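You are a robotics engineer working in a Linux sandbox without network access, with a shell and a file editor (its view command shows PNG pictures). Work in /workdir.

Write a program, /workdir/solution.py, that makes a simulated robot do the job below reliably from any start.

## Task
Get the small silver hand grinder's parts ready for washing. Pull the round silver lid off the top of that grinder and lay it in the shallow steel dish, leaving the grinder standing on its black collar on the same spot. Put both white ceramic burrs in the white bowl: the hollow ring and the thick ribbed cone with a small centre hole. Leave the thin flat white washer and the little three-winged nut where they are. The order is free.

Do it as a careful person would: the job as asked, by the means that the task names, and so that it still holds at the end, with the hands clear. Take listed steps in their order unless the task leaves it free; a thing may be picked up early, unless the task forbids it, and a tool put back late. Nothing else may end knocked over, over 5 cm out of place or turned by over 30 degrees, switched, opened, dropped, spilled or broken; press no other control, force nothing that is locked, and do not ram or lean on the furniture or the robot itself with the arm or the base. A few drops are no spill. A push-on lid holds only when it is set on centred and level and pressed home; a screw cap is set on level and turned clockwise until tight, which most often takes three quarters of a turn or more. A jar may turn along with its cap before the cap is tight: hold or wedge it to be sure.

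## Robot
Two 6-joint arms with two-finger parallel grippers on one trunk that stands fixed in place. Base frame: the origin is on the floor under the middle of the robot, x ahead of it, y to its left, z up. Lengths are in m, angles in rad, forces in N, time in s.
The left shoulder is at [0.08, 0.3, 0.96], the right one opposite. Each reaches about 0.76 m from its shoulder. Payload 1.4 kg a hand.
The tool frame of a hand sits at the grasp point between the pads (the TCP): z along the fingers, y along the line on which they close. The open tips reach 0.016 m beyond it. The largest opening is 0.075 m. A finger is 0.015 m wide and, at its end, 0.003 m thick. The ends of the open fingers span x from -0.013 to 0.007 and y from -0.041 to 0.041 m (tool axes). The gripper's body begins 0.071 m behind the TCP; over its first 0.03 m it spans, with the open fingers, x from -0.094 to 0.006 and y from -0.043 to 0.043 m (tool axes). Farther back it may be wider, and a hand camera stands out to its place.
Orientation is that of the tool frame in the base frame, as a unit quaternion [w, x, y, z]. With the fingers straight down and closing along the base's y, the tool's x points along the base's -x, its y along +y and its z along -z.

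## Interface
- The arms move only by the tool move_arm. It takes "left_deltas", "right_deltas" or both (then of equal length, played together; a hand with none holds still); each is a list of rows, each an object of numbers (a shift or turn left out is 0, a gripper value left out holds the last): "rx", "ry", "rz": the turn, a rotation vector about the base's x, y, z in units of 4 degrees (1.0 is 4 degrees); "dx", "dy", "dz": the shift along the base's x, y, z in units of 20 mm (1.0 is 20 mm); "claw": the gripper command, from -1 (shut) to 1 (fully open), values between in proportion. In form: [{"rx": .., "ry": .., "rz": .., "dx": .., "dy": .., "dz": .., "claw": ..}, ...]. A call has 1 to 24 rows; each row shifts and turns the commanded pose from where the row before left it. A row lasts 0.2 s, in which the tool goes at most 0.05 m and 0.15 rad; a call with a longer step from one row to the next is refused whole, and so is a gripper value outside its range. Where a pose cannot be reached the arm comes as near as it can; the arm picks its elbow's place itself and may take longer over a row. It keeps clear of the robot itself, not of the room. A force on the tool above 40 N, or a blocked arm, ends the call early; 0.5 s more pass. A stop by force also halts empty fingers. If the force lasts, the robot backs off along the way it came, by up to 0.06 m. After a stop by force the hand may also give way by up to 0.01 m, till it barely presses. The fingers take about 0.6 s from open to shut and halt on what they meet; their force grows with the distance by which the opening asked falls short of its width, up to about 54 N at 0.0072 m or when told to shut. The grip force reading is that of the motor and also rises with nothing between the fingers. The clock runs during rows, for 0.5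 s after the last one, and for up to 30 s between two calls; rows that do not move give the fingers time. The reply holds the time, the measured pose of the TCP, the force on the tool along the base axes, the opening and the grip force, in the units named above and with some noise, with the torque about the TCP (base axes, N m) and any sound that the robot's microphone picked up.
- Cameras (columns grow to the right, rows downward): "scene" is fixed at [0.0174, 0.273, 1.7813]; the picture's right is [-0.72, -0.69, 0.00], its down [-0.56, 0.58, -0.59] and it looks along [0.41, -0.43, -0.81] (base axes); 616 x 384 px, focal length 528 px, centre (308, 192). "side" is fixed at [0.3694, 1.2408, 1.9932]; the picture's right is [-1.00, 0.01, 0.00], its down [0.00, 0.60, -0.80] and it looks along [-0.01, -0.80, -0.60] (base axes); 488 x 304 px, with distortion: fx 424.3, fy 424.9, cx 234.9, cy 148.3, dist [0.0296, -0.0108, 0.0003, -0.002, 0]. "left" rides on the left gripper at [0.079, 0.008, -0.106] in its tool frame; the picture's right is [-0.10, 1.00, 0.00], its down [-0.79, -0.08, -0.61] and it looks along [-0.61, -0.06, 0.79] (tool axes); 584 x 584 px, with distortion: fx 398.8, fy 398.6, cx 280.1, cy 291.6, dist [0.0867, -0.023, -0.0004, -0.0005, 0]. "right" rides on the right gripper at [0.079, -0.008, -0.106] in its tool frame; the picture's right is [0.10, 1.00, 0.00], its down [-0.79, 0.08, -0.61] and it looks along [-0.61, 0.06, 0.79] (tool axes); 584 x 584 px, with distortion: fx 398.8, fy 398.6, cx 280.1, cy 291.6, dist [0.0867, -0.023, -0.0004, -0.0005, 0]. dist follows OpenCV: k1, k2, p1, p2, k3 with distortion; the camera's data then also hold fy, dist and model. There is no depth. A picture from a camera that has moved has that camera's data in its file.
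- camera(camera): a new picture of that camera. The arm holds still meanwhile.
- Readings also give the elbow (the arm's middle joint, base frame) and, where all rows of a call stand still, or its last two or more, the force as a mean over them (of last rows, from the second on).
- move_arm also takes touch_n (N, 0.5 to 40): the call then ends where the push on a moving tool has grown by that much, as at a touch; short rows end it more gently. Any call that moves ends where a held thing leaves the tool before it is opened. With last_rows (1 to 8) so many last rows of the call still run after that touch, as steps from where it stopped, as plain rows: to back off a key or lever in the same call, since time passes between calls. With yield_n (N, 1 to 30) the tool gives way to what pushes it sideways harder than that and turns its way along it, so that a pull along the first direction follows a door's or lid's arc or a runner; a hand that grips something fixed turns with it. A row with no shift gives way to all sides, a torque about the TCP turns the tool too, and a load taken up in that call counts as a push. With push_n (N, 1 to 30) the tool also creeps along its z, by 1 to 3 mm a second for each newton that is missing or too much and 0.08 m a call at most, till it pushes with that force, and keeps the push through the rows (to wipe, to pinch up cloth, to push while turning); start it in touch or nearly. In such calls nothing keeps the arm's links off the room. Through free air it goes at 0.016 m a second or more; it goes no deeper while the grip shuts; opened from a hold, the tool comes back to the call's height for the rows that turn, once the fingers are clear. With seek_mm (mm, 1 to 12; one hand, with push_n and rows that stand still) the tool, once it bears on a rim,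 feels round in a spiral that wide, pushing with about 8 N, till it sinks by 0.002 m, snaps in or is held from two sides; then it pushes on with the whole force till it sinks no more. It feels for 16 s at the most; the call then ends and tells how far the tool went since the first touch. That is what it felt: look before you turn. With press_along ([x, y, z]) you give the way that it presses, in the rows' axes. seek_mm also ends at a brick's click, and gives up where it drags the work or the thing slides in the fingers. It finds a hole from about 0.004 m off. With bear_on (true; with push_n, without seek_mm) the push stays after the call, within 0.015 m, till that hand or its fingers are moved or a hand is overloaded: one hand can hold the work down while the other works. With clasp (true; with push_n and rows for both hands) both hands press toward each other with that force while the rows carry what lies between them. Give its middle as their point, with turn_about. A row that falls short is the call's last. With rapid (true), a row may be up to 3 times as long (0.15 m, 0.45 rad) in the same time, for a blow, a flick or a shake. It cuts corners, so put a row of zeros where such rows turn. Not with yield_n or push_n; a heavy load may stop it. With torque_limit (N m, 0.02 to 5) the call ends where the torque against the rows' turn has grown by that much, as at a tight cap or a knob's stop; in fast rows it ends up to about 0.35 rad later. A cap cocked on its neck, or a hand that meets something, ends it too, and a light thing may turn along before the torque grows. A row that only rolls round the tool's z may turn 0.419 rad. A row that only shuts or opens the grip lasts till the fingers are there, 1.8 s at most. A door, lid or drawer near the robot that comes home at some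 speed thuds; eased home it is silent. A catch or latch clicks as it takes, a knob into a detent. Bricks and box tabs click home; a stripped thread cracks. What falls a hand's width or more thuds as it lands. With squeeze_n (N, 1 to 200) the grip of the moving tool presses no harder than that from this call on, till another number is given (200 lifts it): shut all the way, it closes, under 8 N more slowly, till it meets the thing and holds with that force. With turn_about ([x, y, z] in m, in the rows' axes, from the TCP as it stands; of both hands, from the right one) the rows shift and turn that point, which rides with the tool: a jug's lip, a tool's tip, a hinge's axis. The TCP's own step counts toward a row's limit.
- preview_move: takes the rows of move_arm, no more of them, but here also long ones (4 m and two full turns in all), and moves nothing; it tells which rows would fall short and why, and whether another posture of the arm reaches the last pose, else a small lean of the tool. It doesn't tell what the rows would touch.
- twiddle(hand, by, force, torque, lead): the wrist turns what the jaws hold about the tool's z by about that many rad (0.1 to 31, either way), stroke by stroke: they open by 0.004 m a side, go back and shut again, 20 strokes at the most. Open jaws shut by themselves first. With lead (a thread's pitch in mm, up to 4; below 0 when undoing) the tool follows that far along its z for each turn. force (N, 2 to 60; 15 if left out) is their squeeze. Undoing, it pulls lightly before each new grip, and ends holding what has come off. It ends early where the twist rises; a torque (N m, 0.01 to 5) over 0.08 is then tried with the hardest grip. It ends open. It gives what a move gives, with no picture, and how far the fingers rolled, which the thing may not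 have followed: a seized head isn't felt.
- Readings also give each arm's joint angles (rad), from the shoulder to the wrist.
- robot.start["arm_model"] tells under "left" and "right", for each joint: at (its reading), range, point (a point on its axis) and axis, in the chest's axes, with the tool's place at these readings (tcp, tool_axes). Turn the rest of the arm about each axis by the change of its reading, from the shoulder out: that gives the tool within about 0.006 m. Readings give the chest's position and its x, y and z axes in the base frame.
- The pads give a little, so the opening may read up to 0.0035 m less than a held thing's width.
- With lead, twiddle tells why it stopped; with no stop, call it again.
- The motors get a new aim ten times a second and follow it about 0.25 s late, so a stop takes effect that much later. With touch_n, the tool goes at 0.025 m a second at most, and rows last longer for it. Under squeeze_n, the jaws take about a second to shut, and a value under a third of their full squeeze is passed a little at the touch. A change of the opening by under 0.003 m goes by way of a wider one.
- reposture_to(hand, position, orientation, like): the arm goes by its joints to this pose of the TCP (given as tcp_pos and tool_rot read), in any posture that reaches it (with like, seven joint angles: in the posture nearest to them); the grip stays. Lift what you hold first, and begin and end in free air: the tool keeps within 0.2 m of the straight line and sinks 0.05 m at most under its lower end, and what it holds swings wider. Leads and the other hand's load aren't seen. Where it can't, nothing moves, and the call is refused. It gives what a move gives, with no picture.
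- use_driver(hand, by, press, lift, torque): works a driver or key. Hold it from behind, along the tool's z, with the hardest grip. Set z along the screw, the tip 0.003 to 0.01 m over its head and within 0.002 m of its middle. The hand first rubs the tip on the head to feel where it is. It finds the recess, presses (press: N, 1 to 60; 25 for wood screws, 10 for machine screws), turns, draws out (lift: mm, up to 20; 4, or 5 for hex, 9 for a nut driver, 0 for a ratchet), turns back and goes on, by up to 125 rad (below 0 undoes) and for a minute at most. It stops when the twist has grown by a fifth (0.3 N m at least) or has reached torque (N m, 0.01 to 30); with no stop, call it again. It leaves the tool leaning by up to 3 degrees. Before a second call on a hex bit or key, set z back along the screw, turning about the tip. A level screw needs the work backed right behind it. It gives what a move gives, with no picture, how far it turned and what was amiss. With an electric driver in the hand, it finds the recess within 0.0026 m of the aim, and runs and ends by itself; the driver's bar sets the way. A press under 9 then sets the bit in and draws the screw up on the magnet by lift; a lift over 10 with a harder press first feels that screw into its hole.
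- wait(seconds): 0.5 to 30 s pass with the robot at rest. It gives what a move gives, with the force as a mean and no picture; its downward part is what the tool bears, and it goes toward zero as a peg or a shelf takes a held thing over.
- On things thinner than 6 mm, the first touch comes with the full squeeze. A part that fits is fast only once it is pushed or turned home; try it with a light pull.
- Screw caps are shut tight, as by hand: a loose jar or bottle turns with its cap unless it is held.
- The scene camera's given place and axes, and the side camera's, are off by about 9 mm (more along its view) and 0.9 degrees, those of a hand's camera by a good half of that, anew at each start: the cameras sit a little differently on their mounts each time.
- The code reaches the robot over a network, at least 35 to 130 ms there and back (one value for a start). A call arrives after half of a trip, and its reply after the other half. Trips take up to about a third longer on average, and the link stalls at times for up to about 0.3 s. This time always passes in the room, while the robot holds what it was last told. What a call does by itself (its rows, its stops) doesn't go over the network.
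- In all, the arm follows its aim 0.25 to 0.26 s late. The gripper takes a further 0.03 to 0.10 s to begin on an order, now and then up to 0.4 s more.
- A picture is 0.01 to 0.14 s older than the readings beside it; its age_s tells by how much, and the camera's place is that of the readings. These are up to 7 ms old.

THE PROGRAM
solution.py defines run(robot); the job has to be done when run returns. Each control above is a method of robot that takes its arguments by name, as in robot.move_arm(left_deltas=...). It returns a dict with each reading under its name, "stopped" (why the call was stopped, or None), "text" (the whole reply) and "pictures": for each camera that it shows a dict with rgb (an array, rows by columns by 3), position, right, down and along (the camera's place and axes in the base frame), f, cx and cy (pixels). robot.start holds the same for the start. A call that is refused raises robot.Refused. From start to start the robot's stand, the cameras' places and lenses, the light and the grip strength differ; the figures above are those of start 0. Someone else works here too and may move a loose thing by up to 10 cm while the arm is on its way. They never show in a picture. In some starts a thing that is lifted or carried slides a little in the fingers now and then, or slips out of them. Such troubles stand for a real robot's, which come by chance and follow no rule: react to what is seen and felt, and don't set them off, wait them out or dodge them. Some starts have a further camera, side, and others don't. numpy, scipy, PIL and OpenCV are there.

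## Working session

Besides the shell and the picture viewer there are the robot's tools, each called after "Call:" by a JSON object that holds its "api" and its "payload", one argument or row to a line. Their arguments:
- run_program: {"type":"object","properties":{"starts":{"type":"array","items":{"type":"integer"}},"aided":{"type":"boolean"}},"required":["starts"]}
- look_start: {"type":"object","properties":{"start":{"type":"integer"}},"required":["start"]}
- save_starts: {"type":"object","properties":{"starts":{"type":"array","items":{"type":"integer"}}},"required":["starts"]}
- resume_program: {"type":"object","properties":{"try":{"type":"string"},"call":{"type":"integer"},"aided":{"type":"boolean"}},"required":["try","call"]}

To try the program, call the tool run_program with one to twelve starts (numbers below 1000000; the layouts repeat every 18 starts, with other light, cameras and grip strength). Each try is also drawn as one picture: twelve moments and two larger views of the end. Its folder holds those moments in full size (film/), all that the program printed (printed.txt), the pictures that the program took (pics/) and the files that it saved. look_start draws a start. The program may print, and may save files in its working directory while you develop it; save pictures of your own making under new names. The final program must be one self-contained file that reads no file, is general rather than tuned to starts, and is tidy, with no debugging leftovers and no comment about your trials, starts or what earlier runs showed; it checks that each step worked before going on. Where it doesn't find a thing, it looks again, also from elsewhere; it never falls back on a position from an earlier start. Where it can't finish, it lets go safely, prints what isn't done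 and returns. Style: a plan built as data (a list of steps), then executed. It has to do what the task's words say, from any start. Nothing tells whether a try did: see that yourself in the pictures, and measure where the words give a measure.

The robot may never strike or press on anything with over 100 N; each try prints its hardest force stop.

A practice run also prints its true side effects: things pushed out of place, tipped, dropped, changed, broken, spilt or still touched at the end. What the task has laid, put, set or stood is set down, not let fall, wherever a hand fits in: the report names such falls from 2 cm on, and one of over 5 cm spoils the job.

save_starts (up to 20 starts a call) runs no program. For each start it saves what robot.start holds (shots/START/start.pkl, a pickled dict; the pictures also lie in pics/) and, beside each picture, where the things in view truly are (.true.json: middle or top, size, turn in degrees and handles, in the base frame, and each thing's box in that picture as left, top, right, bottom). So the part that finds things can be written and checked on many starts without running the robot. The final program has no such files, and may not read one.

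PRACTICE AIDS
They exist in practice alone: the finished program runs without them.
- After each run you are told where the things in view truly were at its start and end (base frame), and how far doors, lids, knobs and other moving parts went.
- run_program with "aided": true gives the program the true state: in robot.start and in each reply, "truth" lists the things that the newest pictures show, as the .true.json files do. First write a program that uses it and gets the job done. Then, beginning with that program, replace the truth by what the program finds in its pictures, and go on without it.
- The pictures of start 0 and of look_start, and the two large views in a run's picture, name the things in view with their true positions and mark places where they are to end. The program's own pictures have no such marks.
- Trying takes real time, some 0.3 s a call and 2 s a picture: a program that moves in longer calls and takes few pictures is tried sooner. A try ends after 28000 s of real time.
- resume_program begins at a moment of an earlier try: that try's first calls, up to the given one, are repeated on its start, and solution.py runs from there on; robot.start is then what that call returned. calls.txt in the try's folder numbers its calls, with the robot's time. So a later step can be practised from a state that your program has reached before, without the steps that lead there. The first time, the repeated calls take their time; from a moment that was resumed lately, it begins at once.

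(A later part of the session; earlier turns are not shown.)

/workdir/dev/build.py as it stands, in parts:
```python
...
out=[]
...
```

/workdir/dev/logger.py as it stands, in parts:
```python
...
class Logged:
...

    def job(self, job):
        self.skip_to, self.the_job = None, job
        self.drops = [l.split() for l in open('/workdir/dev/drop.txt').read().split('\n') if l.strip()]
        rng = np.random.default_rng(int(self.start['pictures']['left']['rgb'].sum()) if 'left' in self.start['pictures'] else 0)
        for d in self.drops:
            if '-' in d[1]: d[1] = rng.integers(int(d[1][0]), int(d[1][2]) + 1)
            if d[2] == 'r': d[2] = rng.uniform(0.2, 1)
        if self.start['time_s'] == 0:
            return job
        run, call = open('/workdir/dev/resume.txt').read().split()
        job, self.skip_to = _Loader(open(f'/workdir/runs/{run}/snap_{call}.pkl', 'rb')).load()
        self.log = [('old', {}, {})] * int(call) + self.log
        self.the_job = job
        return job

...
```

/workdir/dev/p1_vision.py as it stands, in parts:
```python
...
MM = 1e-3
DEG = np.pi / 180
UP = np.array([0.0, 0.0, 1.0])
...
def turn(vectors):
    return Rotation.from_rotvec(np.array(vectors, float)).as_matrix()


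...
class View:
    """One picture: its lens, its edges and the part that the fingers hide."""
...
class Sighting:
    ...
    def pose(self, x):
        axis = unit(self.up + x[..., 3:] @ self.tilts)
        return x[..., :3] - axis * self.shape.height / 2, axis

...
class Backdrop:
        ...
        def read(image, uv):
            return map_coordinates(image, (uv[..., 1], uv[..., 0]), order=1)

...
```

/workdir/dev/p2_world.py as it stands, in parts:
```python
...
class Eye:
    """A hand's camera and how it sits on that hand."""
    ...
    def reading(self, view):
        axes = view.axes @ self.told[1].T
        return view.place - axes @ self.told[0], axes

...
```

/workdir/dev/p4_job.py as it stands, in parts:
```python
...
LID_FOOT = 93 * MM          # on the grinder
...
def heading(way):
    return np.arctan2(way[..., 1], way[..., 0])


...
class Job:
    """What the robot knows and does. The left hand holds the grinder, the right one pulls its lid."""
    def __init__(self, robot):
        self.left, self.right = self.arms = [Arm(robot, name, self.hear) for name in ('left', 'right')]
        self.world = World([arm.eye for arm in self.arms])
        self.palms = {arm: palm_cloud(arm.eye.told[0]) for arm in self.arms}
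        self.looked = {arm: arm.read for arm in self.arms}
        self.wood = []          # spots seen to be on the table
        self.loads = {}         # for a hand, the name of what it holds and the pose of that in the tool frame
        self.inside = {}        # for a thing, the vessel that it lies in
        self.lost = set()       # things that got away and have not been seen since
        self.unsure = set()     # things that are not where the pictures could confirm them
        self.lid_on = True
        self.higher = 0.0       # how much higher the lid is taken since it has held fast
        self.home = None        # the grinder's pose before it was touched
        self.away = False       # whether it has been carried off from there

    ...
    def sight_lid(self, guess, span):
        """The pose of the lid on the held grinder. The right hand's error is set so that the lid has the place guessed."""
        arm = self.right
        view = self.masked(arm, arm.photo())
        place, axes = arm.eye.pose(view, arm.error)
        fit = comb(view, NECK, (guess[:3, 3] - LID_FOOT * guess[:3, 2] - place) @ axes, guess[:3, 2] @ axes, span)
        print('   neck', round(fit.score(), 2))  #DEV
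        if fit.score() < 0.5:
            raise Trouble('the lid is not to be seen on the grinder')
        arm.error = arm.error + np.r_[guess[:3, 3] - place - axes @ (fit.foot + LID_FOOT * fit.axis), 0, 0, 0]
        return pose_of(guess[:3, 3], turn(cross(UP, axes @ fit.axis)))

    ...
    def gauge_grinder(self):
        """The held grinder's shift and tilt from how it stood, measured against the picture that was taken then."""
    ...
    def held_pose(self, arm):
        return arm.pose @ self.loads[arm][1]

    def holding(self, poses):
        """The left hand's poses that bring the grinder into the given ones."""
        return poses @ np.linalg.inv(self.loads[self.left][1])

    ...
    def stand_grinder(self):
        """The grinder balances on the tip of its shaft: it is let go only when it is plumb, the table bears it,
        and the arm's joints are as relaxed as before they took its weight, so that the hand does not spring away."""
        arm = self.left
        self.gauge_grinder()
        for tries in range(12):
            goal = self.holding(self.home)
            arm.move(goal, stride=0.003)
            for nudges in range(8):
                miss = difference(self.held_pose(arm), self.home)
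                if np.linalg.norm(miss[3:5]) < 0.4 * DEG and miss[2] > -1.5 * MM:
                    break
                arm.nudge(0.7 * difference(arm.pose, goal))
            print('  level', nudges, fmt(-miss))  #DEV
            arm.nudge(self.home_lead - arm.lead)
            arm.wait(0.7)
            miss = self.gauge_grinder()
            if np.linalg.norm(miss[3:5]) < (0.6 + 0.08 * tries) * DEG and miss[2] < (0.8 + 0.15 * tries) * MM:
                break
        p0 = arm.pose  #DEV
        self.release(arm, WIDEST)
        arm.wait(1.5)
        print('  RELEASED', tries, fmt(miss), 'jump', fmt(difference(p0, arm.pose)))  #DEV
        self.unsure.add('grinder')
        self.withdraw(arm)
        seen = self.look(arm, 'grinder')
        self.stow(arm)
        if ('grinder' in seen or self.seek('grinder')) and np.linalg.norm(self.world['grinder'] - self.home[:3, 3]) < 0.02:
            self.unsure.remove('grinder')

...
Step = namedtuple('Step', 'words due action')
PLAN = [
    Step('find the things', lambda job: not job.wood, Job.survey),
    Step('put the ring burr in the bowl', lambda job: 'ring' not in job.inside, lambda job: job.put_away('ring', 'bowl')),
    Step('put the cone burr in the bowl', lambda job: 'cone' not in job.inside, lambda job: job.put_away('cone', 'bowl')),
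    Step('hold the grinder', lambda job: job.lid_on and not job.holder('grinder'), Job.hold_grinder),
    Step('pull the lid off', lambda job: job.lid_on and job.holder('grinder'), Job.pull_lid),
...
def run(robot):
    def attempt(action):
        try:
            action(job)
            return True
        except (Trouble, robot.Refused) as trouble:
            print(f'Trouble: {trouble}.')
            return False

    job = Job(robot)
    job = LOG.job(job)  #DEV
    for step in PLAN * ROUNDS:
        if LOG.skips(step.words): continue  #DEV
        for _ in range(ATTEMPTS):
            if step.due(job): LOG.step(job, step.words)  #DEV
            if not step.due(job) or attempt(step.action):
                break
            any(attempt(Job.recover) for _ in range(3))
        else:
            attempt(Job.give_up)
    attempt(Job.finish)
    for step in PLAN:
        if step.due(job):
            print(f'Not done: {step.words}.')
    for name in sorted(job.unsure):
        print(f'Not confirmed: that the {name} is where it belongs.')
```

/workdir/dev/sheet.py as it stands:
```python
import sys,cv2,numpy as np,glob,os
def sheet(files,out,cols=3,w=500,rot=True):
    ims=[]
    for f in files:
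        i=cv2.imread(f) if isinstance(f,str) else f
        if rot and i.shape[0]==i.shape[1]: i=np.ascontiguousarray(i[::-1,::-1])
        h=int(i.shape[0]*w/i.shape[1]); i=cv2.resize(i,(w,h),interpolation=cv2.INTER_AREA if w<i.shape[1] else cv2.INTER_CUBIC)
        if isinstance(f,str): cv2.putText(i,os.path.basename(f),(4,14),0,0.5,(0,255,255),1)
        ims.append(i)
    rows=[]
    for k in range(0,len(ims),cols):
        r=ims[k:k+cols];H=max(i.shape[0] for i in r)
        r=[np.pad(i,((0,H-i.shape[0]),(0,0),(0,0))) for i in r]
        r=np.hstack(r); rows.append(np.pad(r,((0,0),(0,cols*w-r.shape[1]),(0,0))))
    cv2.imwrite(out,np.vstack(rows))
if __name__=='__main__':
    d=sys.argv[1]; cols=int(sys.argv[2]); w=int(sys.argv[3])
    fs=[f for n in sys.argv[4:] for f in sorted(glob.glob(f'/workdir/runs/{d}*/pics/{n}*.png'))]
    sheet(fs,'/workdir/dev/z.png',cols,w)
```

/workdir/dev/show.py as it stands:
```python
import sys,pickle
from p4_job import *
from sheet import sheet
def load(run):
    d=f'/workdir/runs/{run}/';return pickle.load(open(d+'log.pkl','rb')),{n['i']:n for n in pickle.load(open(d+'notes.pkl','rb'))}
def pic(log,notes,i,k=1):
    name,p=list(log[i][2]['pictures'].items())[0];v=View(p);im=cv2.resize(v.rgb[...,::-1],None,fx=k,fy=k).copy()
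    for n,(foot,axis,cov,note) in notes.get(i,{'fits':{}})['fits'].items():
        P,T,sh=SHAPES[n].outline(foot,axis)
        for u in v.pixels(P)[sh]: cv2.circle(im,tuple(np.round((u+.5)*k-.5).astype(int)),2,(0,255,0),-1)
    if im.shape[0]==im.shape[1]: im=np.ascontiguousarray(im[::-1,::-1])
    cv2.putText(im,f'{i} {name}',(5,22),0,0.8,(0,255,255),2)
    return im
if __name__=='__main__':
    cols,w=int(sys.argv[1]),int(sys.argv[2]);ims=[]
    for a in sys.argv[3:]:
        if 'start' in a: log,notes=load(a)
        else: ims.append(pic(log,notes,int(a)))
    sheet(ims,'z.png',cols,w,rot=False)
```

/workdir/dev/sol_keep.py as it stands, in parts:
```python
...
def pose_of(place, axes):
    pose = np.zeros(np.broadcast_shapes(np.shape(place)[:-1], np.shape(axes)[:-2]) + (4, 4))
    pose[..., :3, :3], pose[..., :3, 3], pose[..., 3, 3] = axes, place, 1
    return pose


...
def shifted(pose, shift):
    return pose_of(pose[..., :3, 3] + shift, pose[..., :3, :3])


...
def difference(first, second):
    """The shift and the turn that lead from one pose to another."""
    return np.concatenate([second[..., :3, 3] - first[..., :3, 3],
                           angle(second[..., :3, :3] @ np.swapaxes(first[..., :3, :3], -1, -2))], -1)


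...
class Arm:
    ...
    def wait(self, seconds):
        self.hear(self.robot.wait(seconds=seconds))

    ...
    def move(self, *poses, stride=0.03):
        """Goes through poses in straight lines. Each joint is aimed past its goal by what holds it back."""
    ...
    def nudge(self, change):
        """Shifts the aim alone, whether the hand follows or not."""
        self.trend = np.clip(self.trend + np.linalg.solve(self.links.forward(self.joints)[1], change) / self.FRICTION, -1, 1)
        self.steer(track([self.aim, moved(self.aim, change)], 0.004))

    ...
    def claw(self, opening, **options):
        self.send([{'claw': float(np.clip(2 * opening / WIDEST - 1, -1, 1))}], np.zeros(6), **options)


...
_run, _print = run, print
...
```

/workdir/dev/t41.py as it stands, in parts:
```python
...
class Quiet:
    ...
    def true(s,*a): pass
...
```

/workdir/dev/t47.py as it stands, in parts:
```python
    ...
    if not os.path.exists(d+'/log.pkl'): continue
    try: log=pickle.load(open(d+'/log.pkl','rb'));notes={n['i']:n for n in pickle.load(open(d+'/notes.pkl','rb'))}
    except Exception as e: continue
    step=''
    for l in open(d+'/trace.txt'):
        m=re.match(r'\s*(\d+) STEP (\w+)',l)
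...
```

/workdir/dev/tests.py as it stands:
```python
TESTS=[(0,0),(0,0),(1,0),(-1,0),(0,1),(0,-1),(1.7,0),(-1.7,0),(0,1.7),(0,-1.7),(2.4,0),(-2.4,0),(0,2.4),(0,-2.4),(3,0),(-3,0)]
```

```bash
cd /workdir/dev; python3 show.py 3 530 030_start39 84 87 93 139 144 148; python3 - <<'E'
import pickle
log=pickle.load(open('/workdir/runs/030_start39/log.pkl','rb'))
last=None
for i,(n,kw,r) in enumerate(log[:150]):
    T={t['name']:t for t in r.get('truth',[])}
    s=' | '.join(f"{k[-7:]} {t['centre']} {t['tilt']} {t.get('turn')}" for k,t in T.items() if k.endswith(('coffee grinder','dish')))
    if 80<=i<=93 or 137<=i<=148: print(i,n,r.get('time_s'),r.get('left_gripper_width'),r.get('left_tcp_pos'),r.get('left_wrist_force'),s if s!=last else '')
    last=s
print(log[145][2]['text'][:900])
E
```

```text
80 move_arm 160.5 0.0348 [0.5121, 0.0074, 0.9944] [-1.1, -0.4, 1.7] 
81 move_arm 161.5 0.0746 [0.5119, 0.0074, 0.9943] [-0.3, -0.4, 2.1] 
82 camera None None None None 
83 move_arm 172.0 0.0746 [0.5219, -0.03, 0.9703] [-5.2, 3.0, 0.6] 
84 camera None None None None 
85 move_arm 175.7 0.0746 [0.5274, -0.0523, 0.9594] [-5.0, 2.5, 0.1] 
86 wait 177.0 0.0746 [0.5274, -0.0524, 0.9595] [-5.0, 3.5, -0.3] 
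87 camera None None None None 
88 move_arm 179.9 0.0463 [0.5282, -0.0529, 0.9599] [-4.3, 2.8, -0.2] grinder [0.531, -0.07, 0.961] 0 None | ts dish [0.46, -0.19, 0.912] 0 None
89 move_arm 181.1 0.0463 [0.5248, -0.0512, 0.9612] [-2.9, 1.7, -2.8] grinder [0.528, -0.068, 0.961] 2 None | ts dish [0.46, -0.19, 0.912] 0 None
90 move_arm 182.3 0.0463 [0.525, -0.0517, 0.9625] [-1.3, 0.1, -2.3] grinder [0.528, -0.069, 0.962] 2 None | ts dish [0.46, -0.19, 0.912] 0 None
91 move_arm 183.6 0.0463 [0.5253, -0.0529, 0.9637] [-0.4, 0.0, -2.6] grinder [0.528, -0.07, 0.963] 1 None | ts dish [0.46, -0.19, 0.912] 0 None
92 move_arm 184.6 0.0463 [0.5272, -0.0531, 0.9652] [0.1, 0.5, -2.9] grinder [0.53, -0.07, 0.964] 1 None | ts dish [0.46, -0.19, 0.912] 0 None
93 camera None None None None 
137 move_arm 258.4 0.0463 [0.5271, -0.0577, 0.9661] [0.8, -0.4, -3.3] grinder [0.528, -0.077, 0.965] 1 None | ts dish [0.46, -0.19, 0.912] 0 None
138 camera None None None None 
139 camera None None None None 
140 move_arm 260.7 0.0463 [0.5281, -0.0511, 0.9624] [5.9, -2.9, -0.1] grinder [0.529, -0.071, 0.962] 1 None | ts dish [0.46, -0.19, 0.912] 0 None
141 move_arm 261.7 0.0463 [0.5284, -0.0515, 0.9607] [3.3, -1.6, -0.1] grinder [0.529, -0.071, 0.961] 0 None | ts dish [0.46, -0.19, 0.912] 0 None
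142 move_arm 263.5 0.0463 [0.5276, -0.0526, 0.96] [-2.0, 0.7, 0.2] grinder [0.53, -0.071, 0.961] 0 None | ts dish [0.46, -0.19, 0.912] 0 None
143 wait 264.9 0.0463 [0.5275, -0.0528, 0.9598] [-4.1, 2.7, -0.1] 
144 camera None None None None 
145 move_arm 266.5 0.0749 [0.528, -0.0532, 0.9601] [-1.8, 0.6, 0.6] grinder [0.521, -0.096, 0.958] 26 None | ts dish [0.46, -0.19, 0.912] 0 None
146 wait 268.6 0.0749 [0.5281, -0.0532, 0.9601] [-1.8, 0.7, -0.5] grinder [0.715, -0.143, 0.923] 90 None | ts dish [0.457, -0.194, 0.912] 0 None
147 move_arm 271.0 0.0749 [0.5142, 0.0083, 0.9881] [4.7, -1.8, 0.8] grinder [0.699, -0.143, 0.924] 90 None | ts dish [0.457, -0.194, 0.912] 0 None
148 camera None None None None 
time_s: 266.5
left_tcp_pos: [0.528, -0.0532, 0.9601]
left_tool_rot: [0.421, 0.495, 0.674, -0.352]
left_wrist_force: [-1.8, 0.6, 0.6]
left_mean force: [-0.97, 0.87, 0.38]
left_moment: [-0.01, 0.04, -0.05]
left_gripper_width: 0.0749
left_gripper_force: 0.0
left_joint angles: [0.468, 0.674, 0.0, 1.372, 0.115, 0.799, -0.372]
left_elbow: [0.2249, 0.217, 1.1661]
right_tcp_pos: [0.3534, -0.2329, 1.1247]
right_tool_rot: [0.253, -0.224, 0.938, 0.074]
right_wrist_force: [0.8, 1.5, -0.5]
right_mean force: [0.66, 0.53, -0.61]
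right_moment: [-0.01, -0.03, -0.02]
right_gripper_width: 0.0749
right_gripper_force: 0.0
right_joint angles: [0.164, -0.052, 0.0, 1.314, 1.374, 1.393, -0.26]
right_elbow: [0.066, -0.2989, 1.2241]
left joints allow a turn about the tool's z of: [1.571, -2.443]
chest position: [-0.0001, -0.0002, 0.9599]
chest axes: [[1.0, 0.0, 0.0], [0.0, 1.0, 0.0], [0.0, 0.0, 1.0]]
```

View /workdir/dev/z.png

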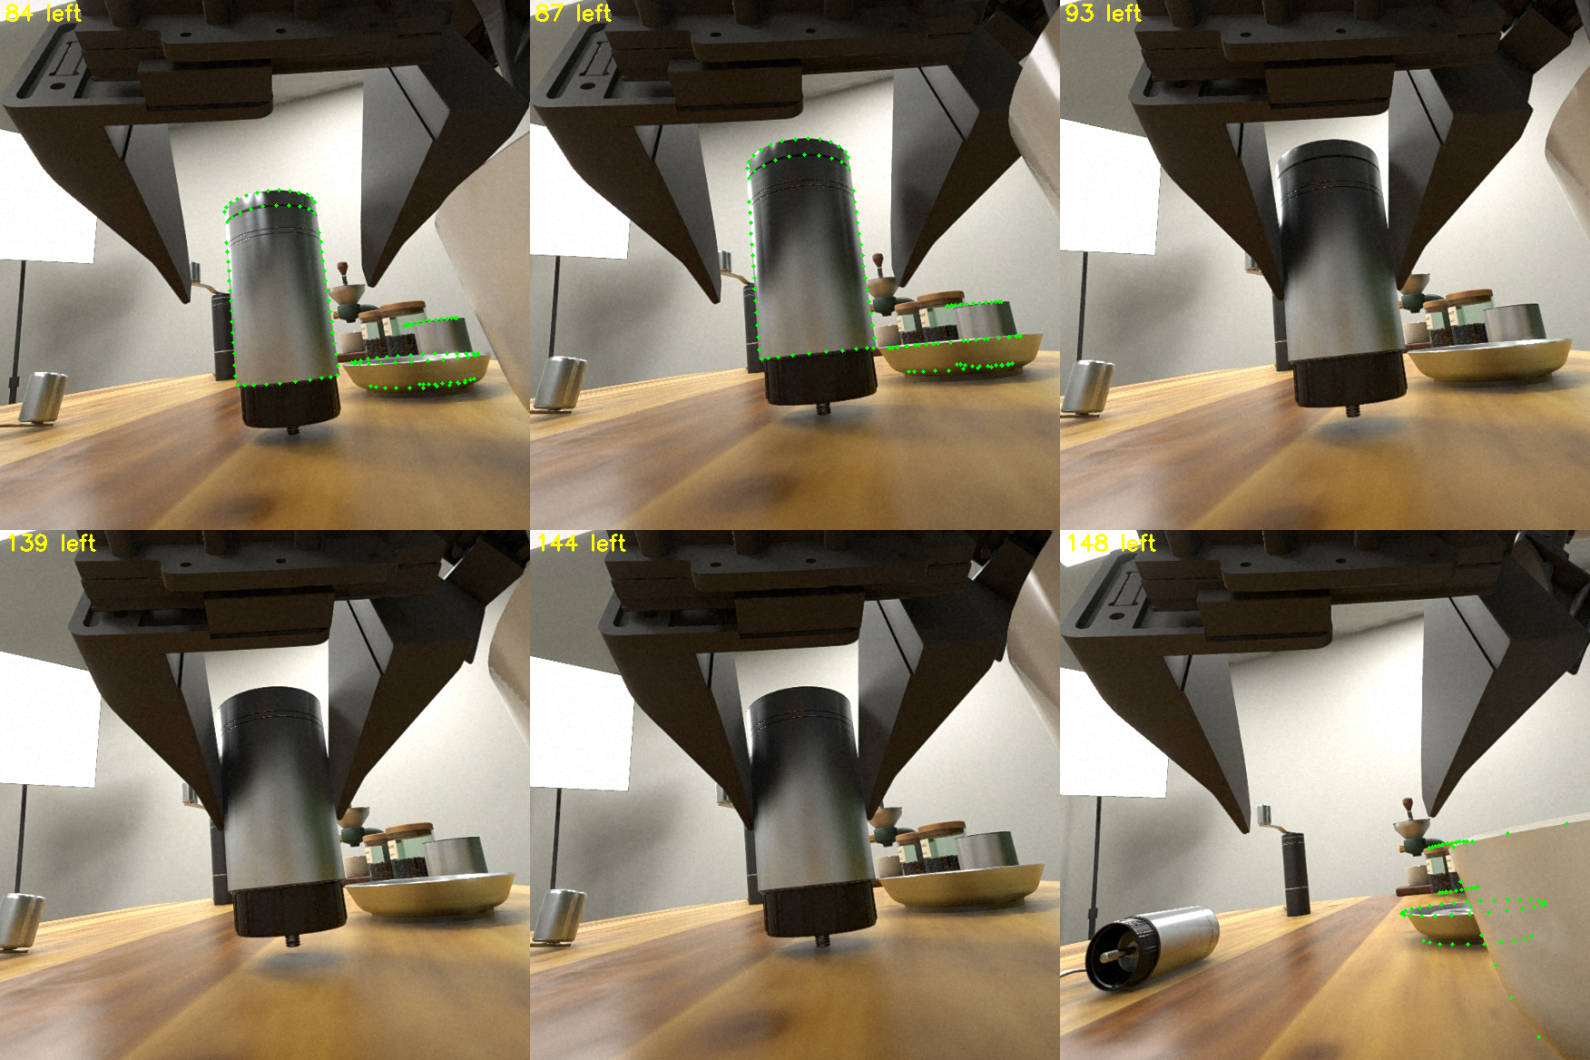

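```bash
cd /workdir/dev; grep -n "squeeze_n" x*.py old*.py tests.py old/* 2>/dev/null | cut -c1-170 | head -20; cat > t50.py <<'E'
import sys,pickle,glob,re,os
from p4_job import *
np.set_printoptions(precision=1,suppress=True,linewidth=220)
for d in sorted(sum([glob.glob('/workdir/runs/'+p+'*') for p in sys.argv[1:]],[])):
    if not os.path.exists(d+'/log.pkl'): continue
    L=[l for l in open(d+'/trace.txt') if 'RELEASED' in l]
    if not L: continue
    log=pickle.load(open(d+'/log.pkl','rb'));notes=pickle.load(open(d+'/notes.pkl','rb'))
    told=[n for n in notes if n['arm']=='left'][0]['told']
    def rd(r):
        w,x,y,z=r['left_tool_rot'];return pose_of(r['left_tcp_pos'],Rotation.from_quat([x,y,z,w]).as_matrix())
    for l in L:
        i=int(l.split()[0]);w,c,o,w2=[log[j][2] for j in range(i-3,i+1)]
        v=View(c['pictures']['left']);axes=v.axes@told[1].T;P=pose_of(v.place-axes@told[0],axes)
        Y=turn(UP*heading(P[:3,2]))
        f=lambda a,b:np.r_[difference(a,b)[:3]@Y*1e3,difference(a,b)[3:]@Y/DEG]
        g=[t['tilt'] for r in (o,w2) for t in r.get('truth',[]) if t['name'].endswith('coffee grinder')]
        print(d[-10:].replace('_start','/'),'photo',f(rd(w),P)[:3],'open',f(rd(w),rd(w2)),'dF',(np.array(w2['left_wrist_force'])-w['left_wrist_force'])@Y,'dM',(np.array(w2['left_moment'])-w['left_moment'])@Y*100,g)
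E
python3 t50.py 028 030
```

```text
x2.py:37:    a.claw(0, squeeze_n=25); print('shut', a.opening, LOG.log[-1][2]['right_gripper_force']); robot.camera(camera='right')
x6.py:28:            a.claw(0,squeeze_n=sq);a.note(robot.wait(seconds=1));foot,axis,T=measure();show(f'   sq {sq} {a.opening} {LOG.log[-2][2]["left_gripper_force"]} {np.r
x6.py:31:        a.claw(0,squeeze_n=40);a.move(shifted(a.pose,UP*0.005),stride=0.003)
x7.py:31:        a.claw(0,squeeze_n=200);J.loads[a]='grinder',np.linalg.inv(a.pose)@stood
old19_p4.py:363:        arm.claw(0, squeeze_n=grip.squeeze)
old22_p4.py:372:        arm.claw(0, squeeze_n=grip.squeeze)
old23_p4.py:401:        arm.claw(0, squeeze_n=grip.squeeze)
old24_p4.py:438:        arm.claw(0, squeeze_n=grip.squeeze)
old2_p4.py:247:        arm.claw(0, squeeze_n=grip.squeeze)
old30_p4.py:457:        arm.claw(0, squeeze_n=grip.squeeze)
old3_p4.py:253:        arm.claw(0, squeeze_n=grip.squeeze)
old_p4.py:233:        arm.claw(0, squeeze_n=grip.squeeze)
28/26 photo [-1.7 -0.2  0.3] open [-0.2  0.4 -0.5  0.2  0.2  0.1] dF [-4.1  3.6 -1.7] dM [ -6.  -13.1  -1. ] [0, 0]
28/27 photo [-1.   0.1 -0.5] open [ 0.1 -0.1  0.   0.   0.   0. ] dF [-0.1 -0.1 -0.9] dM [ 3.4  3.6 -5. ] [0, 0]
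28/28 photo [-0.6 -0.3 -0.9] open [ 0.  -0.2  0.  -0.   0.1 -0. ] dF [-0.  -0.8  1.2] dM [-1.1 -4.3  0. ] [0, 0]
28/29 photo [-1.5 -0.1 -0.2] open [ 0.1 -0.1  0.   0.   0.   0. ] dF [ 0.6  2.5 -0.9] dM [-3.4 -3.7  9. ] [0, 0]
28/30 photo [-1.   0.2 -1.3] open [-2.3  0.8 -4.7  0.2  0.6 -0.2] dF [-1.9  1.  -2. ] dM [-11.2 -11.1   3. ] [0, 0]
28/30 photo [-0.9  0.1 -1.3] open [-0.1  0.1 -0.4  0.2  0.  -0. ] dF [-2.1  1.  -0.2] dM [-9.4 -9.   2. ] [0, 0]
28/31 photo [-0.9 -0.4 -0.5] open [-0.   0.2 -1.   0.1  0.2  0.1] dF [ 1.  -0.4 -0.2] dM [ 8.   0.9 -6. ] [0, 0]
28/32 photo [-0.2  0.3 -1.4] open [ 0.2 -0.1  0.2 -0.  -0.1  0.1] dF [ 3.6 -2.3  1.7] dM [ 8.8 12.   2. ] [0, 0]
28/33 photo [-0.9 -0.3 -0.6] open [ 0.1 -0.3  0.4  0.  -0.2 -0. ] dF [ 0.7  0.1 -0.2] dM [ 2.6 12.7 -1. ] [0, 0]
28/34 photo [-1.5  0.1 -0.9] open [ 0.4  0.4  0.6  0.  -0.3  0. ] dF [ 3.1 -1.1  2. ] dM [ 8.3 10.6  1. ] [0, 0]
28/35 photo [-0.9  0.1 -1.6] open [0.3 0.6 0.2 0.  0.  0.2] dF [ 4.7 -4.   2.1] dM [6.9 8.1 3. ] [0, 0]
28/36 photo [-0.4  1.1 -0.9] open [ 0.   0.1  0.   0.1  0.  -0.1] dF [-1.7 -1.  -0.6] dM [-3.5 -7.3  2. ] [0, 0]
28/37 photo [-0.8 -0.1 -0.8] open [ 0.3  0.1  0.1  0.  -0.1  0. ] dF [ 3.8 -0.2  1.3] dM [ 7.7  8.4 -2. ] [0, 0]
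30/27 photo [-0.7 -0.  -0.1] open [ 0.8 -0.7  2.  -0.  -0.6 -0.1] dF [ 3.2 -0.5  1.7] dM [ 2.9  9.  -3. ] [0, 0]
30/27 photo [-0.5 -0.1 -0.1] open [ 0.1  0.1 -0.1  0.   0.   0. ] dF [-0.1 -0.6 -0.7] dM [0.3 3.1 1. ] [0, 0]
30/30 photo [-1.2  0.  -1.2] open [ 0.7 -1.2  1.5 -0.1 -0.4 -0.1] dF [ 1.  -0.   1.2] dM [ 1.6 15.4 -3. ] [0, 0]
30/32 photo [-0.3  0.7 -1.4] open [ 0.   0.3 -0.2  0.   0.   0. ] dF [-0.2 -0.5 -1.3] dM [ -6.1 -15.5   6. ] [0, 0]
30/33 photo [-0.7 -0.2 -0.5] open [-0.  -0.3  0.5  0.  -0.1  0. ] dF [ 7.3 -4.7  0.7] dM [ 1.3 -1.8  5. ] [0, 0]
30/36 photo [-0.7  1.3 -1.2] open [-0.2  0.9  0.  -0.1  0.1  0.1] dF [-3.9 -6.2 -2.3] dM [  8.2 -12.4   4. ] [0, 0]
30/38 photo [-1.6 -0.3  0.5] open [ 0.1  0.3  0.2  0.  -0.1  0. ] dF [-0.9 -2.1 -1.1] dM [ 3.5 10.6 -1. ] [0, 0]
30/39 photo [ 0.1  0.6 -1.2] open [ 0.5  0.5  0.3  0.1 -0.1  0.3] dF [ 2.5  1.8 -0.4] dM [-5.3 -0.8 -4. ] [26, 90]
30/40 photo [-1.6  0.  -0.6] open [ 0.   0.   0.  -0.1 -0.  -0.1] dF [-0.7  1.1  0.2] dM [-0.6 -3.1  8. ] [1, 0]
30/41 photo [-0.7 -0.1 -1.6] open [-0.6 -0.7  0.5  0.   0.   0. ] dF [ 5.6 -3.9  1.3] dM [ 3.1  5.6 -3. ] [0, 0]
30/42 photo [-1.   1.4 -1.6] open [-0.5  0.  -0.6  0.1  0.2 -0.1] dF [1.4 2.  0. ] dM [-4.6  2.2 -6. ] [0, 0]
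```

```bash
cd /workdir/dev; cat > t51.py <<'E'
import sys,pickle,glob,re,os
from p4_job import *
np.set_printoptions(precision=1,suppress=True,linewidth=220)
for run in sys.argv[1:]:
    d='/workdir/runs/'+run
    log=pickle.load(open(d+'/log.pkl','rb'));notes=pickle.load(open(d+'/notes.pkl','rb'))
    for arm in ('left','right'):
      st=log[0][2]
      def rd(r):
        w,x,y,z=r[arm+'_tool_rot'];return pose_of(r[arm+'_tcp_pos'],Rotation.from_quat([x,y,z,w]).as_matrix())
      R=rd(st);e=Eye(arm,st['pictures'][arm],R[:3,3],R[:3,:3]);print(arm,'told',e.told[0]*1e3, st['pictures'][arm]['position'],st['pictures'][arm]['along'])
      for i in range(1,len(log)-1):
        if log[i][0]=='camera' and log[i][1]['camera']==arm and arm+'_tcp_pos' in log[i-1][2] and (log[i-1][0]=='wait' or 'claw' in str(log[i-1][1])):
            P=pose_of(*e.reading(View(log[i][2]['pictures'][arm])));A=rd(log[i-1][2]);x=difference(A,P)
            print(i,'base',x[:3]*1e3,'tool',x[:3]@A[:3,:3]*1e3,np.round(x[3:]@A[:3,:3]/DEG,2).tolist(),'pitch',round(np.arccos(-A[2,2])/DEG),'yaw',round(heading(A[:3,2])/DEG),'w',log[i-1][2][arm+'_gripper_width'])
    print(list(log[14][2].keys()), list(log[14][2]['pictures'].values())[0].keys())
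E
python3 t51.py 030_start39 | cut -c1-200
```

```text
left told [  79.2    6.9 -105.8] [0.2 0.3 1.1] [ 0.6 -0.1 -0.8]
3 base [-0.1  0.5 -0.7] tool [0.2 0.5 0.7] [0.16, -0.03, -0.05] pitch 12 yaw 1 w 0.0379
5 base [-0.1  0.5 -0.6] tool [0.2 0.5 0.6] [0.1, -0.03, 0.02] pitch 12 yaw 1 w 0.0749
17 base [ 0.   0.5 -0.3] tool [0.2 0.5 0.2] [0.07, -0.03, 0.07] pitch 21 yaw -25 w 0.0521
22 base [ 0.1  0.2 -0.6] tool [0.2 0.2 0.6] [0.15, -0.0, 0.11] pitch 21 yaw -29 w 0.0521
30 base [ 0.3  0.1 -0.8] tool [0.1 0.3 0.8] [0.04, -0.05, 0.04] pitch 28 yaw -34 w 0.0749
33 base [-0.1  0.1 -0.7] tool [0.3 0.1 0.6] [0.08, -0.01, -0.02] pitch 18 yaw -10 w 0.0749
37 base [-0.   0.5 -0.6] tool [0.4 0.5 0.5] [0.06, -0.03, -0.03] pitch 21 yaw -30 w 0.054
44 base [ 0.1  0.  -0.6] tool [0.1 0.1 0.6] [0.11, 0.02, -0.02] pitch 21 yaw -29 w 0.0523
60 base [-0.2  0.4 -0.6] tool [0.6 0.3 0.4] [0.09, 0.05, 0.05] pitch 23 yaw -28 w 0.0422
66 base [-0.   0.1 -0.4] tool [0.2 0.1 0.3] [0.06, 0.06, -0.05] pitch 24 yaw -27 w 0.0422
82 base [ 0.8  0.2 -0.9] tool [0.8 0.9 0.4] [0.1, -0.05, 0.02] pitch 66 yaw -75 w 0.0746
87 base [ 0.4  0.1 -1.3] tool [1.2 0.5 0.5] [0.14, -0.02, 0.04] pitch 66 yaw -77 w 0.0746
144 base [ 0.6  0.  -1.2] tool [1.  0.7 0.6] [0.11, -0.04, 0.01] pitch 66 yaw -77 w 0.0463
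152 base [-0.1  0.3 -0.7] tool [0.5 0.3 0.5] [0.07, -0.06, 0.01] pitch 30 yaw -41 w 0.0749
159 base [-0.   0.1 -0.4] tool [0.2 0.1 0.4] [0.08, -0.01, -0.05] pitch 19 yaw -30 w 0.0749
167 base [ 0.3  0.4 -0.6] tool [0.2 0.5 0.5] [0.1, -0.02, 0.0] pitch 21 yaw -54 w 0.0749
175 base [-0.3 -0.3 -0.6] tool [ 0.6 -0.2  0.4] [0.09, -0.08, 0.04] pitch 17 yaw 7 w 0.0749
right told [  79.8   -7.7 -106.5] [ 0.2 -0.5  1.1] [ 0.6  0.  -0.8]
9 base [ 0.2 -0.6 -0.2] tool [-0.2 -0.6  0.3] [-0.07, 0.05, 0.08] pitch 12 yaw 0 w 0.0379
11 base [ 0.1 -0.4  0. ] tool [-0.2 -0.4 -0. ] [-0.04, 0.02, 0.05] pitch 12 yaw 0 w 0.0749
99 base [-0.3 -0.3  0.2] tool [ 0.   0.2 -0.4] [-0.11, -0.07, 0.03] pitch 55 yaw 76 w 0.061
104 base [-0.1  0.2  0.2] tool [-0.2  0.1  0. ] [-0.01, -0.05, 0.09] pitch 56 yaw 77 w 0.061
131 base [ 0.1 -0.1  0. ] tool [-0.1 -0.1 -0. ] [-0.07, -0.01, 0.04] pitch 30 yaw 30 w 0.0749
155 base [ 0.1 -0.3  0.2] tool [-0.  -0.3 -0.2] [-0.05, -0.01, -0.02] pitch 22 yaw 44 w 0.0749
163 base [ 0.2 -0.2  0. ] tool [-0.2 -0.2  0.1] [-0.02, -0.05, 0.03] pitch 21 yaw 9 w 0.0749
171 base [ 0.2  0.2 -0.1] tool [-0.2  0.1  0.1] [-0.11, -0.1, -0.02] pitch 23 yaw 39 w 0.0749
179 base [ 0.1 -0.2 -0.4] tool [-0.  -0.1  0.4] [-0.01, 0.05, 0.02] pitch 20 yaw -12 w 0.0749
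['stopped', 'text', 'taken', 'truth', 'pictures'] dict_keys(['position', 'right', 'down', 'along', 'f', 'cx', 'cy', 'fy', 'dist', 'model', 'age_s', 'rgb'])
```

```bash
cd /workdir/dev; python3 - <<'E'
s=open('p4_job.py').read()
s=s.replace('''        arm.error = arm.error + np.r_[guess[:3, 3] - place - axes @ (fit.foot + LID_FOOT * fit.axis), 0, 0, 0]
''','''        pose = shifted(arm.pose, guess[:3, 3] - place - axes @ (fit.foot + LID_FOOT * fit.axis))
        arm.wait(0.5)
        arm.error = difference(arm.read, pose)
''')
open('p4_job.py','w').write(s)
E
cat > /workdir/solution.py <<'E'
def run(robot):
    def say(r):
        g=[(t['centre'],t['tilt']) for t in r.get('truth',[]) if t['name'].endswith('coffee grinder')]
        print(r['time_s'],r['left_gripper_width'],r['left_gripper_force'],r['left_tcp_pos'],g)
    say(robot.move_arm(left_deltas=[{'claw':1.0}]))
    say(robot.wait(seconds=1))
E
sed -n 140,148p ../runs/030_start39/calls.txt | cut -c1-200
```

```text
140 260.7 s move_arm
141 261.7 s move_arm
142 263.5 s move_arm
143 264.9 s wait
144 265.0 s camera
145 266.5 s move_arm
146 268.6 s wait
147 271.0 s move_arm
148 271.1 s camera
```

Call:
{"api": "resume_program", "payload": {
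  "try": "030_start39",
  "call": 144,
  "aided": true
}}

```text
start 39: the program ran to its end; ended at 268 s after 2 calls; force stops 0; side effects: none; picture: runs/031_start39/film.png
truly, at the start (base frame, m): small coffee grinder middle [0.53, -0.07, 0.961], turned 90.0 degrees; small grinder cone burr middle [0.54, 0.05, 0.908], turned 90.0 degrees; white cupping bowl middle [0.43, 0.03, 0.929], turned 90.0 degrees; small grinder ring burr middle [0.5, 0.13, 0.907], turned 90.0 degrees; dark roast jar lid middle [0.4, -0.64, 0.996], turned 90.0 degrees; dark roast jar middle [0.4, -0.64, 0.947], turned 90.0 degrees; small grinder catch cup middle [0.415, -0.296, 0.926], turned 90.0 degrees; plunger middle [0.449, 0.605, 1.023], turned 110.0 degrees; coffee press middle [0.44, 0.63, 0.986], turned 110.0 degrees; steel parts dish middle [0.46, -0.19, 0.912], turned 90.0 degrees; small grinder lid middle [0.53, -0.07, 1.0], turned 90.0 degrees
truly, at the end (base frame, m): small coffee grinder middle [0.53, -0.071, 0.961], turned 90.0 degrees; small grinder cone burr middle [0.427, 0.032, 0.915], turned 76.0 degrees; white cupping bowl middle [0.43, 0.03, 0.929], turned 90.0 degrees; small grinder ring burr middle [0.427, 0.033, 0.914], turned 73.0 degrees; small grinder shaft middle [0.53, -0.071, 0.945], turned to 0.3 degrees (shut 0.0, open 360.0); small grinder lid middle [0.464, -0.189, 0.913], turned 6.0 degrees; steel parts dish middle [0.46, -0.19, 0.912], turned 90.0 degrees; small grinder click washer middle [0.675, 0.008, 0.902], turned 105.0 degrees; small grinder adjustment nut middle [0.705, -0.012, 0.903], turned 130.0 degrees; small grinder catch cup middle [0.415, -0.296, 0.926], turned 90.0 degrees; small grinder crank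 knob middle [0.748, -0.169, 0.923], turned to -0.0 degrees (shut 0.0, open 360.0); small grinder crank handle middle [0.767, -0.121, 0.902], turned -112.0 degrees; glass succulent planter middle [0.9, -0.05, 0.942], turned 90.0 degrees; dark roast jar lid middle [0.4, -0.64, 0.996], turned 90.0 degrees
truly, parts that move: small grinder crank knob turns from 0 (shut) to 360 (open) degrees: -0 at the start, -0 to -0 on the way, -0 at the end; tall grinder crank knob turns from 0 (shut) to 360 (open) degrees: 0 at the start, 0 to 0 on the way, 0 at the end; small grinder shaft turns from 0 (shut) to 360 (open) degrees: 0.3 at the start, 0.3 to 0.3 on the way, 0.3 at the end
266.0 0.0749 0.2 [0.5281, -0.053, 0.9603] [([0.53, -0.071, 0.961], 0)]
267.6 0.0749 0.1 [0.5281, -0.053, 0.9603] [([0.53, -0.071, 0.961], 0)]
```

```bash
cd /workdir; cat > /workdir/solution.py <<'E'
import time
def run(robot):
    def say(r):
        g=[(t['centre'],t['tilt']) for t in r.get('truth',[]) if t['name'].endswith('coffee grinder')]
        print(r['time_s'],r['left_gripper_width'],r['left_gripper_force'],r['left_tcp_pos'],g)
    time.sleep(0.5)
    say(robot.move_arm(left_deltas=[{'claw':1.0}]))
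    say(robot.wait(seconds=1))
E
ls runs/031_start39 runs/030_start39 | tr '\n' ' '; python3 - <<'E'
import pickle
log=pickle.load(open('/workdir/runs/030_start39/log.pkl','rb'))
print(log[145][1], log[142][1], log[146][2]['text'][-300:])
E
```

```text
runs/030_start39: calls.txt film film.png log.pkl notes.pkl pics printed.txt snap_0.pkl snap_115.pkl snap_128.pkl snap_138.pkl snap_14.pkl snap_30.pkl snap_57.pkl snap_79.pkl snap_88.pkl solution.py trace.txt  runs/031_start39: calls.txt film film.png pics printed.txt solution.py {'left_deltas': [{'claw': 1.0}]} {'left_deltas': [{'dx': -0.0014414482555069608, 'dy': -0.01636994972907986, 'dz': -0.1966116787551042, 'rx': 0.09067917943744404, 'ry': 0.1118361970373329, 'rz': 0.03697892948858366}, {'dx': -0.0014414482555069608, 'dy': -0.016369949729080208, 'dz': -0.19661167875510976, 'rx': 0.09067917943744419, 'ry': 0.11183619703733305, 'rz': 0.03697892948858376}, {'dx': -0.0014414482555014096, 'dy': -0.01636994972907986, 'dz': -0.1966116787551042, 'rx': 0.09067917943744426, 'ry': 0.1118361970373331, 'rz': 0.03697892948858393}, {'dx': -0.0014414482555069608, 'dy': -0.016369949729080208, 'dz': -0.19661167875510976, 'rx': 0.09067917943744401, 'ry': 0.11183619703733322, 'rz': 0.03697892948858365}, {'dx': -0.0014414482555069608, 'dy': -0.01636994972907986, 'dz': -0.1966116787551042, 'rx': 0.09067917943744405, 'ry': 0.11183619703733277, 'rz': 0.03697892948858366}, {'dx': 0.0, 'dy': 0.0, 'dz': 0.0, 'rx': 0.0, 'ry': 0.0, 'rz': 0.0}]} right_moment: [0.0, -0.03, -0.02]
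right_gripper_width: 0.0749
right_gripper_force: 0.1
right_joint angles: [0.164, -0.052, 0.0, 1.314, 1.374, 1.393, -0.26]
right_elbow: [0.066, -0.2989, 1.2241]
chest position: [-0.0001, -0.0002, 0.9599]
chest axes: [[1.0, 0.0, 0.0], [0.0, 1.0, 0.0], [0.0, 0.0, 1.0]]
```

Call:
{"api": "resume_program", "payload": {
  "try": "030_start39",
  "call": 144,
  "aided": true
}}

```text
start 39: the program ran to its end; ended at 268 s after 2 calls; force stops 0; side effects: none; picture: runs/032_start39/film.png
truly, at the start (base frame, m): small coffee grinder middle [0.53, -0.07, 0.961], turned 90.0 degrees; small grinder cone burr middle [0.54, 0.05, 0.908], turned 90.0 degrees; white cupping bowl middle [0.43, 0.03, 0.929], turned 90.0 degrees; small grinder ring burr middle [0.5, 0.13, 0.907], turned 90.0 degrees; dark roast jar lid middle [0.4, -0.64, 0.996], turned 90.0 degrees; dark roast jar middle [0.4, -0.64, 0.947], turned 90.0 degrees; small grinder catch cup middle [0.415, -0.296, 0.926], turned 90.0 degrees; plunger middle [0.449, 0.605, 1.023], turned 110.0 degrees; coffee press middle [0.44, 0.63, 0.986], turned 110.0 degrees; steel parts dish middle [0.46, -0.19, 0.912], turned 90.0 degrees; small grinder lid middle [0.53, -0.07, 1.0], turned 90.0 degrees
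truly, at the end (base frame, m): small coffee grinder middle [0.53, -0.071, 0.961], turned 90.0 degrees; small grinder cone burr middle [0.427, 0.032, 0.915], turned 76.0 degrees; white cupping bowl middle [0.43, 0.03, 0.929], turned 90.0 degrees; small grinder ring burr middle [0.427, 0.033, 0.914], turned 73.0 degrees; small grinder shaft middle [0.53, -0.071, 0.945], turned to 0.3 degrees (shut 0.0, open 360.0); small grinder lid middle [0.464, -0.189, 0.913], turned 6.0 degrees; steel parts dish middle [0.46, -0.19, 0.912], turned 90.0 degrees; small grinder click washer middle [0.675, 0.008, 0.902], turned 105.0 degrees; small grinder adjustment nut middle [0.705, -0.012, 0.903], turned 130.0 degrees; small grinder catch cup middle [0.415, -0.296, 0.926], turned 90.0 degrees; small grinder crank knob middle [0.748, -0.169, 0.923], turned to -0.0 degrees (shut 0.0, open 360.0); small grinder crank handle middle [0.767, -0.121, 0.902], turned -112.0 degrees; glass succulent planter middle [0.9, -0.05, 0.942], turned 90.0 degrees; dark roast jar lid middle [0.4, -0.64, 0.996], turned 90.0 degrees
truly, parts that move: small grinder shaft turns from 0 (shut) to 360 (open) degrees: 0.3 at the start, 0.3 to 0.3 on the way, 0.3 at the end; small grinder crank knob turns from 0 (shut) to 360 (open) degrees: -0 at the start, -0 to -0 on the way, -0 at the end
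266.5 0.0749 0.1 [0.528, -0.0534, 0.9603] [([0.53, -0.071, 0.961], 0)]
268.1 0.0749 0.1 [0.5281, -0.0534, 0.9603] [([0.53, -0.071, 0.961], 0)]
```

```bash
cd /workdir/dev; cat x8.py | head -50; cat build.py; cat > x9.py <<'E'
def stand_test(self):
    arm=self.left
    def state(tag):
        miss=self.gauge_grinder();Y=turn(UP*heading(arm.pose[:3,2]))
        top=-miss[3:]@Y
        _print(tag,'foot',np.round(miss[:3]@Y*1e3,1),'lean',np.round(np.array([-top[1],top[0]])/DEG,1),'w',arm.opening,'g',arm.reply['left_gripper_force'],'F',np.round(arm.force@Y,1),LOG.true('grinder'))
        return miss
    def level():
        self.gauge_grinder()
        for tries in range(4):
            goal = self.holding(self.home)
            arm.move(goal, stride=0.003)
            for nudges in range(8):
                miss = difference(self.held_pose(arm), self.home)
                if np.linalg.norm(miss[3:5]) < 0.4 * DEG and miss[2] > -1.5 * MM:
                    break
                arm.nudge(0.7 * difference(arm.pose, goal))
            arm.nudge(self.home_lead - arm.lead)
            arm.wait(0.7)
            miss = self.gauge_grinder()
            if np.linalg.norm(miss[3:5]) < (0.6 + 0.08 * tries) * DEG and miss[2] < (0.8 + 0.15 * tries) * MM:
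                break
    level();state('level')
    for sq in (20,8,4,2,1):
        arm.claw(0,squeeze_n=sq);state(f'sq {sq}')
        arm.wait(1);state('   ')
        arm.claw(0,squeeze_n=200);state(' firm')
    raise KeyError
PLAN[-1]=Step(PLAN[-1].words,PLAN[-1].due,stand_test)
E
python3 build.py p1_vision p2_world p3_arm p4_job x9 logger; echo "030_start39 138" > resume.txt
```

```text
from p4_job import *  #DEV
def run(robot):
    job=Job(robot);a=job.left
    def P(t): print(t,np.round(a.read[:3,3]*1e3,1),a.reply['stopped'])
    def L(d): job.hear(robot.move_arm(left_deltas=[{'dz':d/4}]*4+[{'dz':0.0}]));
    for stop in (0,1,0,1):
        L(-2);P('down')
        L(0.4);P('bit')
        job.hear(robot.move_arm(right_deltas=[{'dy':0.3*(-1)**stop}]*4,**({'touch_n':0.5} if stop else {})));P('right')
        L(1.6);P('up')
import sys,re
final='--final' in sys.argv
parts=[a for a in sys.argv[1:] if not a.startswith('--')]
out=[]
for p in parts:
    for line in open('/workdir/dev/'+p+'.py').read().split('\n'):
        if re.match(r'from p\d_\w+ import',line): continue
        if final and line.rstrip().endswith('#DEV'): continue
        out.append(line)
s=re.sub(r'\n{4,}','\n\n\n','\n'.join(out)).rstrip()+'\n'
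open('/workdir/solution.py','w').write(s)
compile(s,'solution.py','exec')
print(len(s.split('\n')),'lines')
1682 lines
```

Call:
{"api": "resume_program", "payload": {
  "try": "030_start39",
  "call": 138,
  "aided": true
}}

```text
start 39: the program ran to its end; ended at 259 s after 0 calls; force stops 0; side effects: grinder is still touched; picture: runs/033_start39/film.png
truly, at the start (base frame, m): small coffee grinder middle [0.53, -0.07, 0.961], turned 90.0 degrees; small grinder cone burr middle [0.54, 0.05, 0.908], turned 90.0 degrees; white cupping bowl middle [0.43, 0.03, 0.929], turned 90.0 degrees; small grinder ring burr middle [0.5, 0.13, 0.907], turned 90.0 degrees; dark roast jar lid middle [0.4, -0.64, 0.996], turned 90.0 degrees; dark roast jar middle [0.4, -0.64, 0.947], turned 90.0 degrees; small grinder catch cup middle [0.415, -0.296, 0.926], turned 90.0 degrees; plunger middle [0.449, 0.605, 1.023], turned 110.0 degrees; coffee press middle [0.44, 0.63, 0.986], turned 110.0 degrees; steel parts dish middle [0.46, -0.19, 0.912], turned 90.0 degrees; small grinder lid middle [0.53, -0.07, 1.0], turned 90.0 degrees
truly, at the end (base frame, m): small coffee grinder middle [0.528, -0.077, 0.965], turned 90.0 degrees; small grinder cone burr middle [0.427, 0.032, 0.915], turned 76.0 degrees; white cupping bowl middle [0.43, 0.03, 0.929], turned 90.0 degrees; small grinder ring burr middle [0.427, 0.033, 0.914], turned 73.0 degrees; small grinder shaft middle [0.528, -0.077, 0.95], turned to 0.3 degrees (shut 0.0, open 360.0); small grinder lid middle [0.464, -0.189, 0.913], turned 6.0 degrees; steel parts dish middle [0.46, -0.19, 0.912], turned 90.0 degrees; small grinder click washer middle [0.675, 0.008, 0.902], turned 105.0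 degrees; small grinder adjustment nut middle [0.705, -0.012, 0.903], turned 130.0 degrees; small grinder catch cup middle [0.415, -0.296, 0.926], turned 90.0 degrees; small grinder crank knob middle [0.748, -0.169, 0.923], turned to -0.0 degrees (shut 0.0, open 360.0); small grinder crank handle middle [0.767, -0.121, 0.902], turned -112.0 degrees; glass succulent planter middle [0.9, -0.05, 0.942], turned 90.0 degrees; dark roast jar lid middle [0.4, -0.64, 0.996], turned 90.0 degrees
truly, parts that move: small grinder crank knob turns from 0 (shut) to 360 (open) degrees: -0 at the start, -0 to -0 on the way, -0 at the end; tall grinder crank knob turns from 0 (shut) to 360 (open) degrees: 0 at the start, 0 to 0 on the way, 0 at the end; small grinder shaft turns from 0 (shut) to 360 (open) degrees: 0.3 at the start, 0.3 to 0.3 on the way, 0.3 at the end
) for name in ('left', 'right')]
                                         ~~~^^^^^^^^^^^^^^^^^^^^^^^^
  File "solution.py", line 686, in __init__
    self.eye = Eye(name, start['pictures'][name], self.read[:3, 3], self.read[:3, :3])
                         ~~~~~~~~~~~~~~~~~^^^^^^
KeyError: 'right'
```

```bash
cd /workdir/dev; python3 - <<'E'
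s=open('p4_job.py').read()
s=s.replace('''    job = Job(robot)
    job = LOG.job(job)  #DEV
''','''    job = Job(robot)
''')
open('p4_job.py','w').write(s)
s=open('logger.py').read()
s=s.replace("    def job(self, job):\n        self.skip_to, self.the_job = None, job\n","    def job(self):\n        self.skip_to = None\n")
s=s.replace("        if self.start['time_s'] == 0:\n            return job\n","        if self.start.get('time_s') == 0:\n            self.the_job = Job(self)\n            return self.the_job\n")
open('logger.py','w').write(s)
s=open('build.py').read()
s=s.replace("        out.append(line)\n","        if not final and line=='    job = Job(robot)': line='    job = LOG.job()'\n        out.append(line)\n")
open('build.py','w').write(s)
E
python3 build.py p1_vision p2_world p3_arm p4_job x9 logger
```

```text
1682 lines
```

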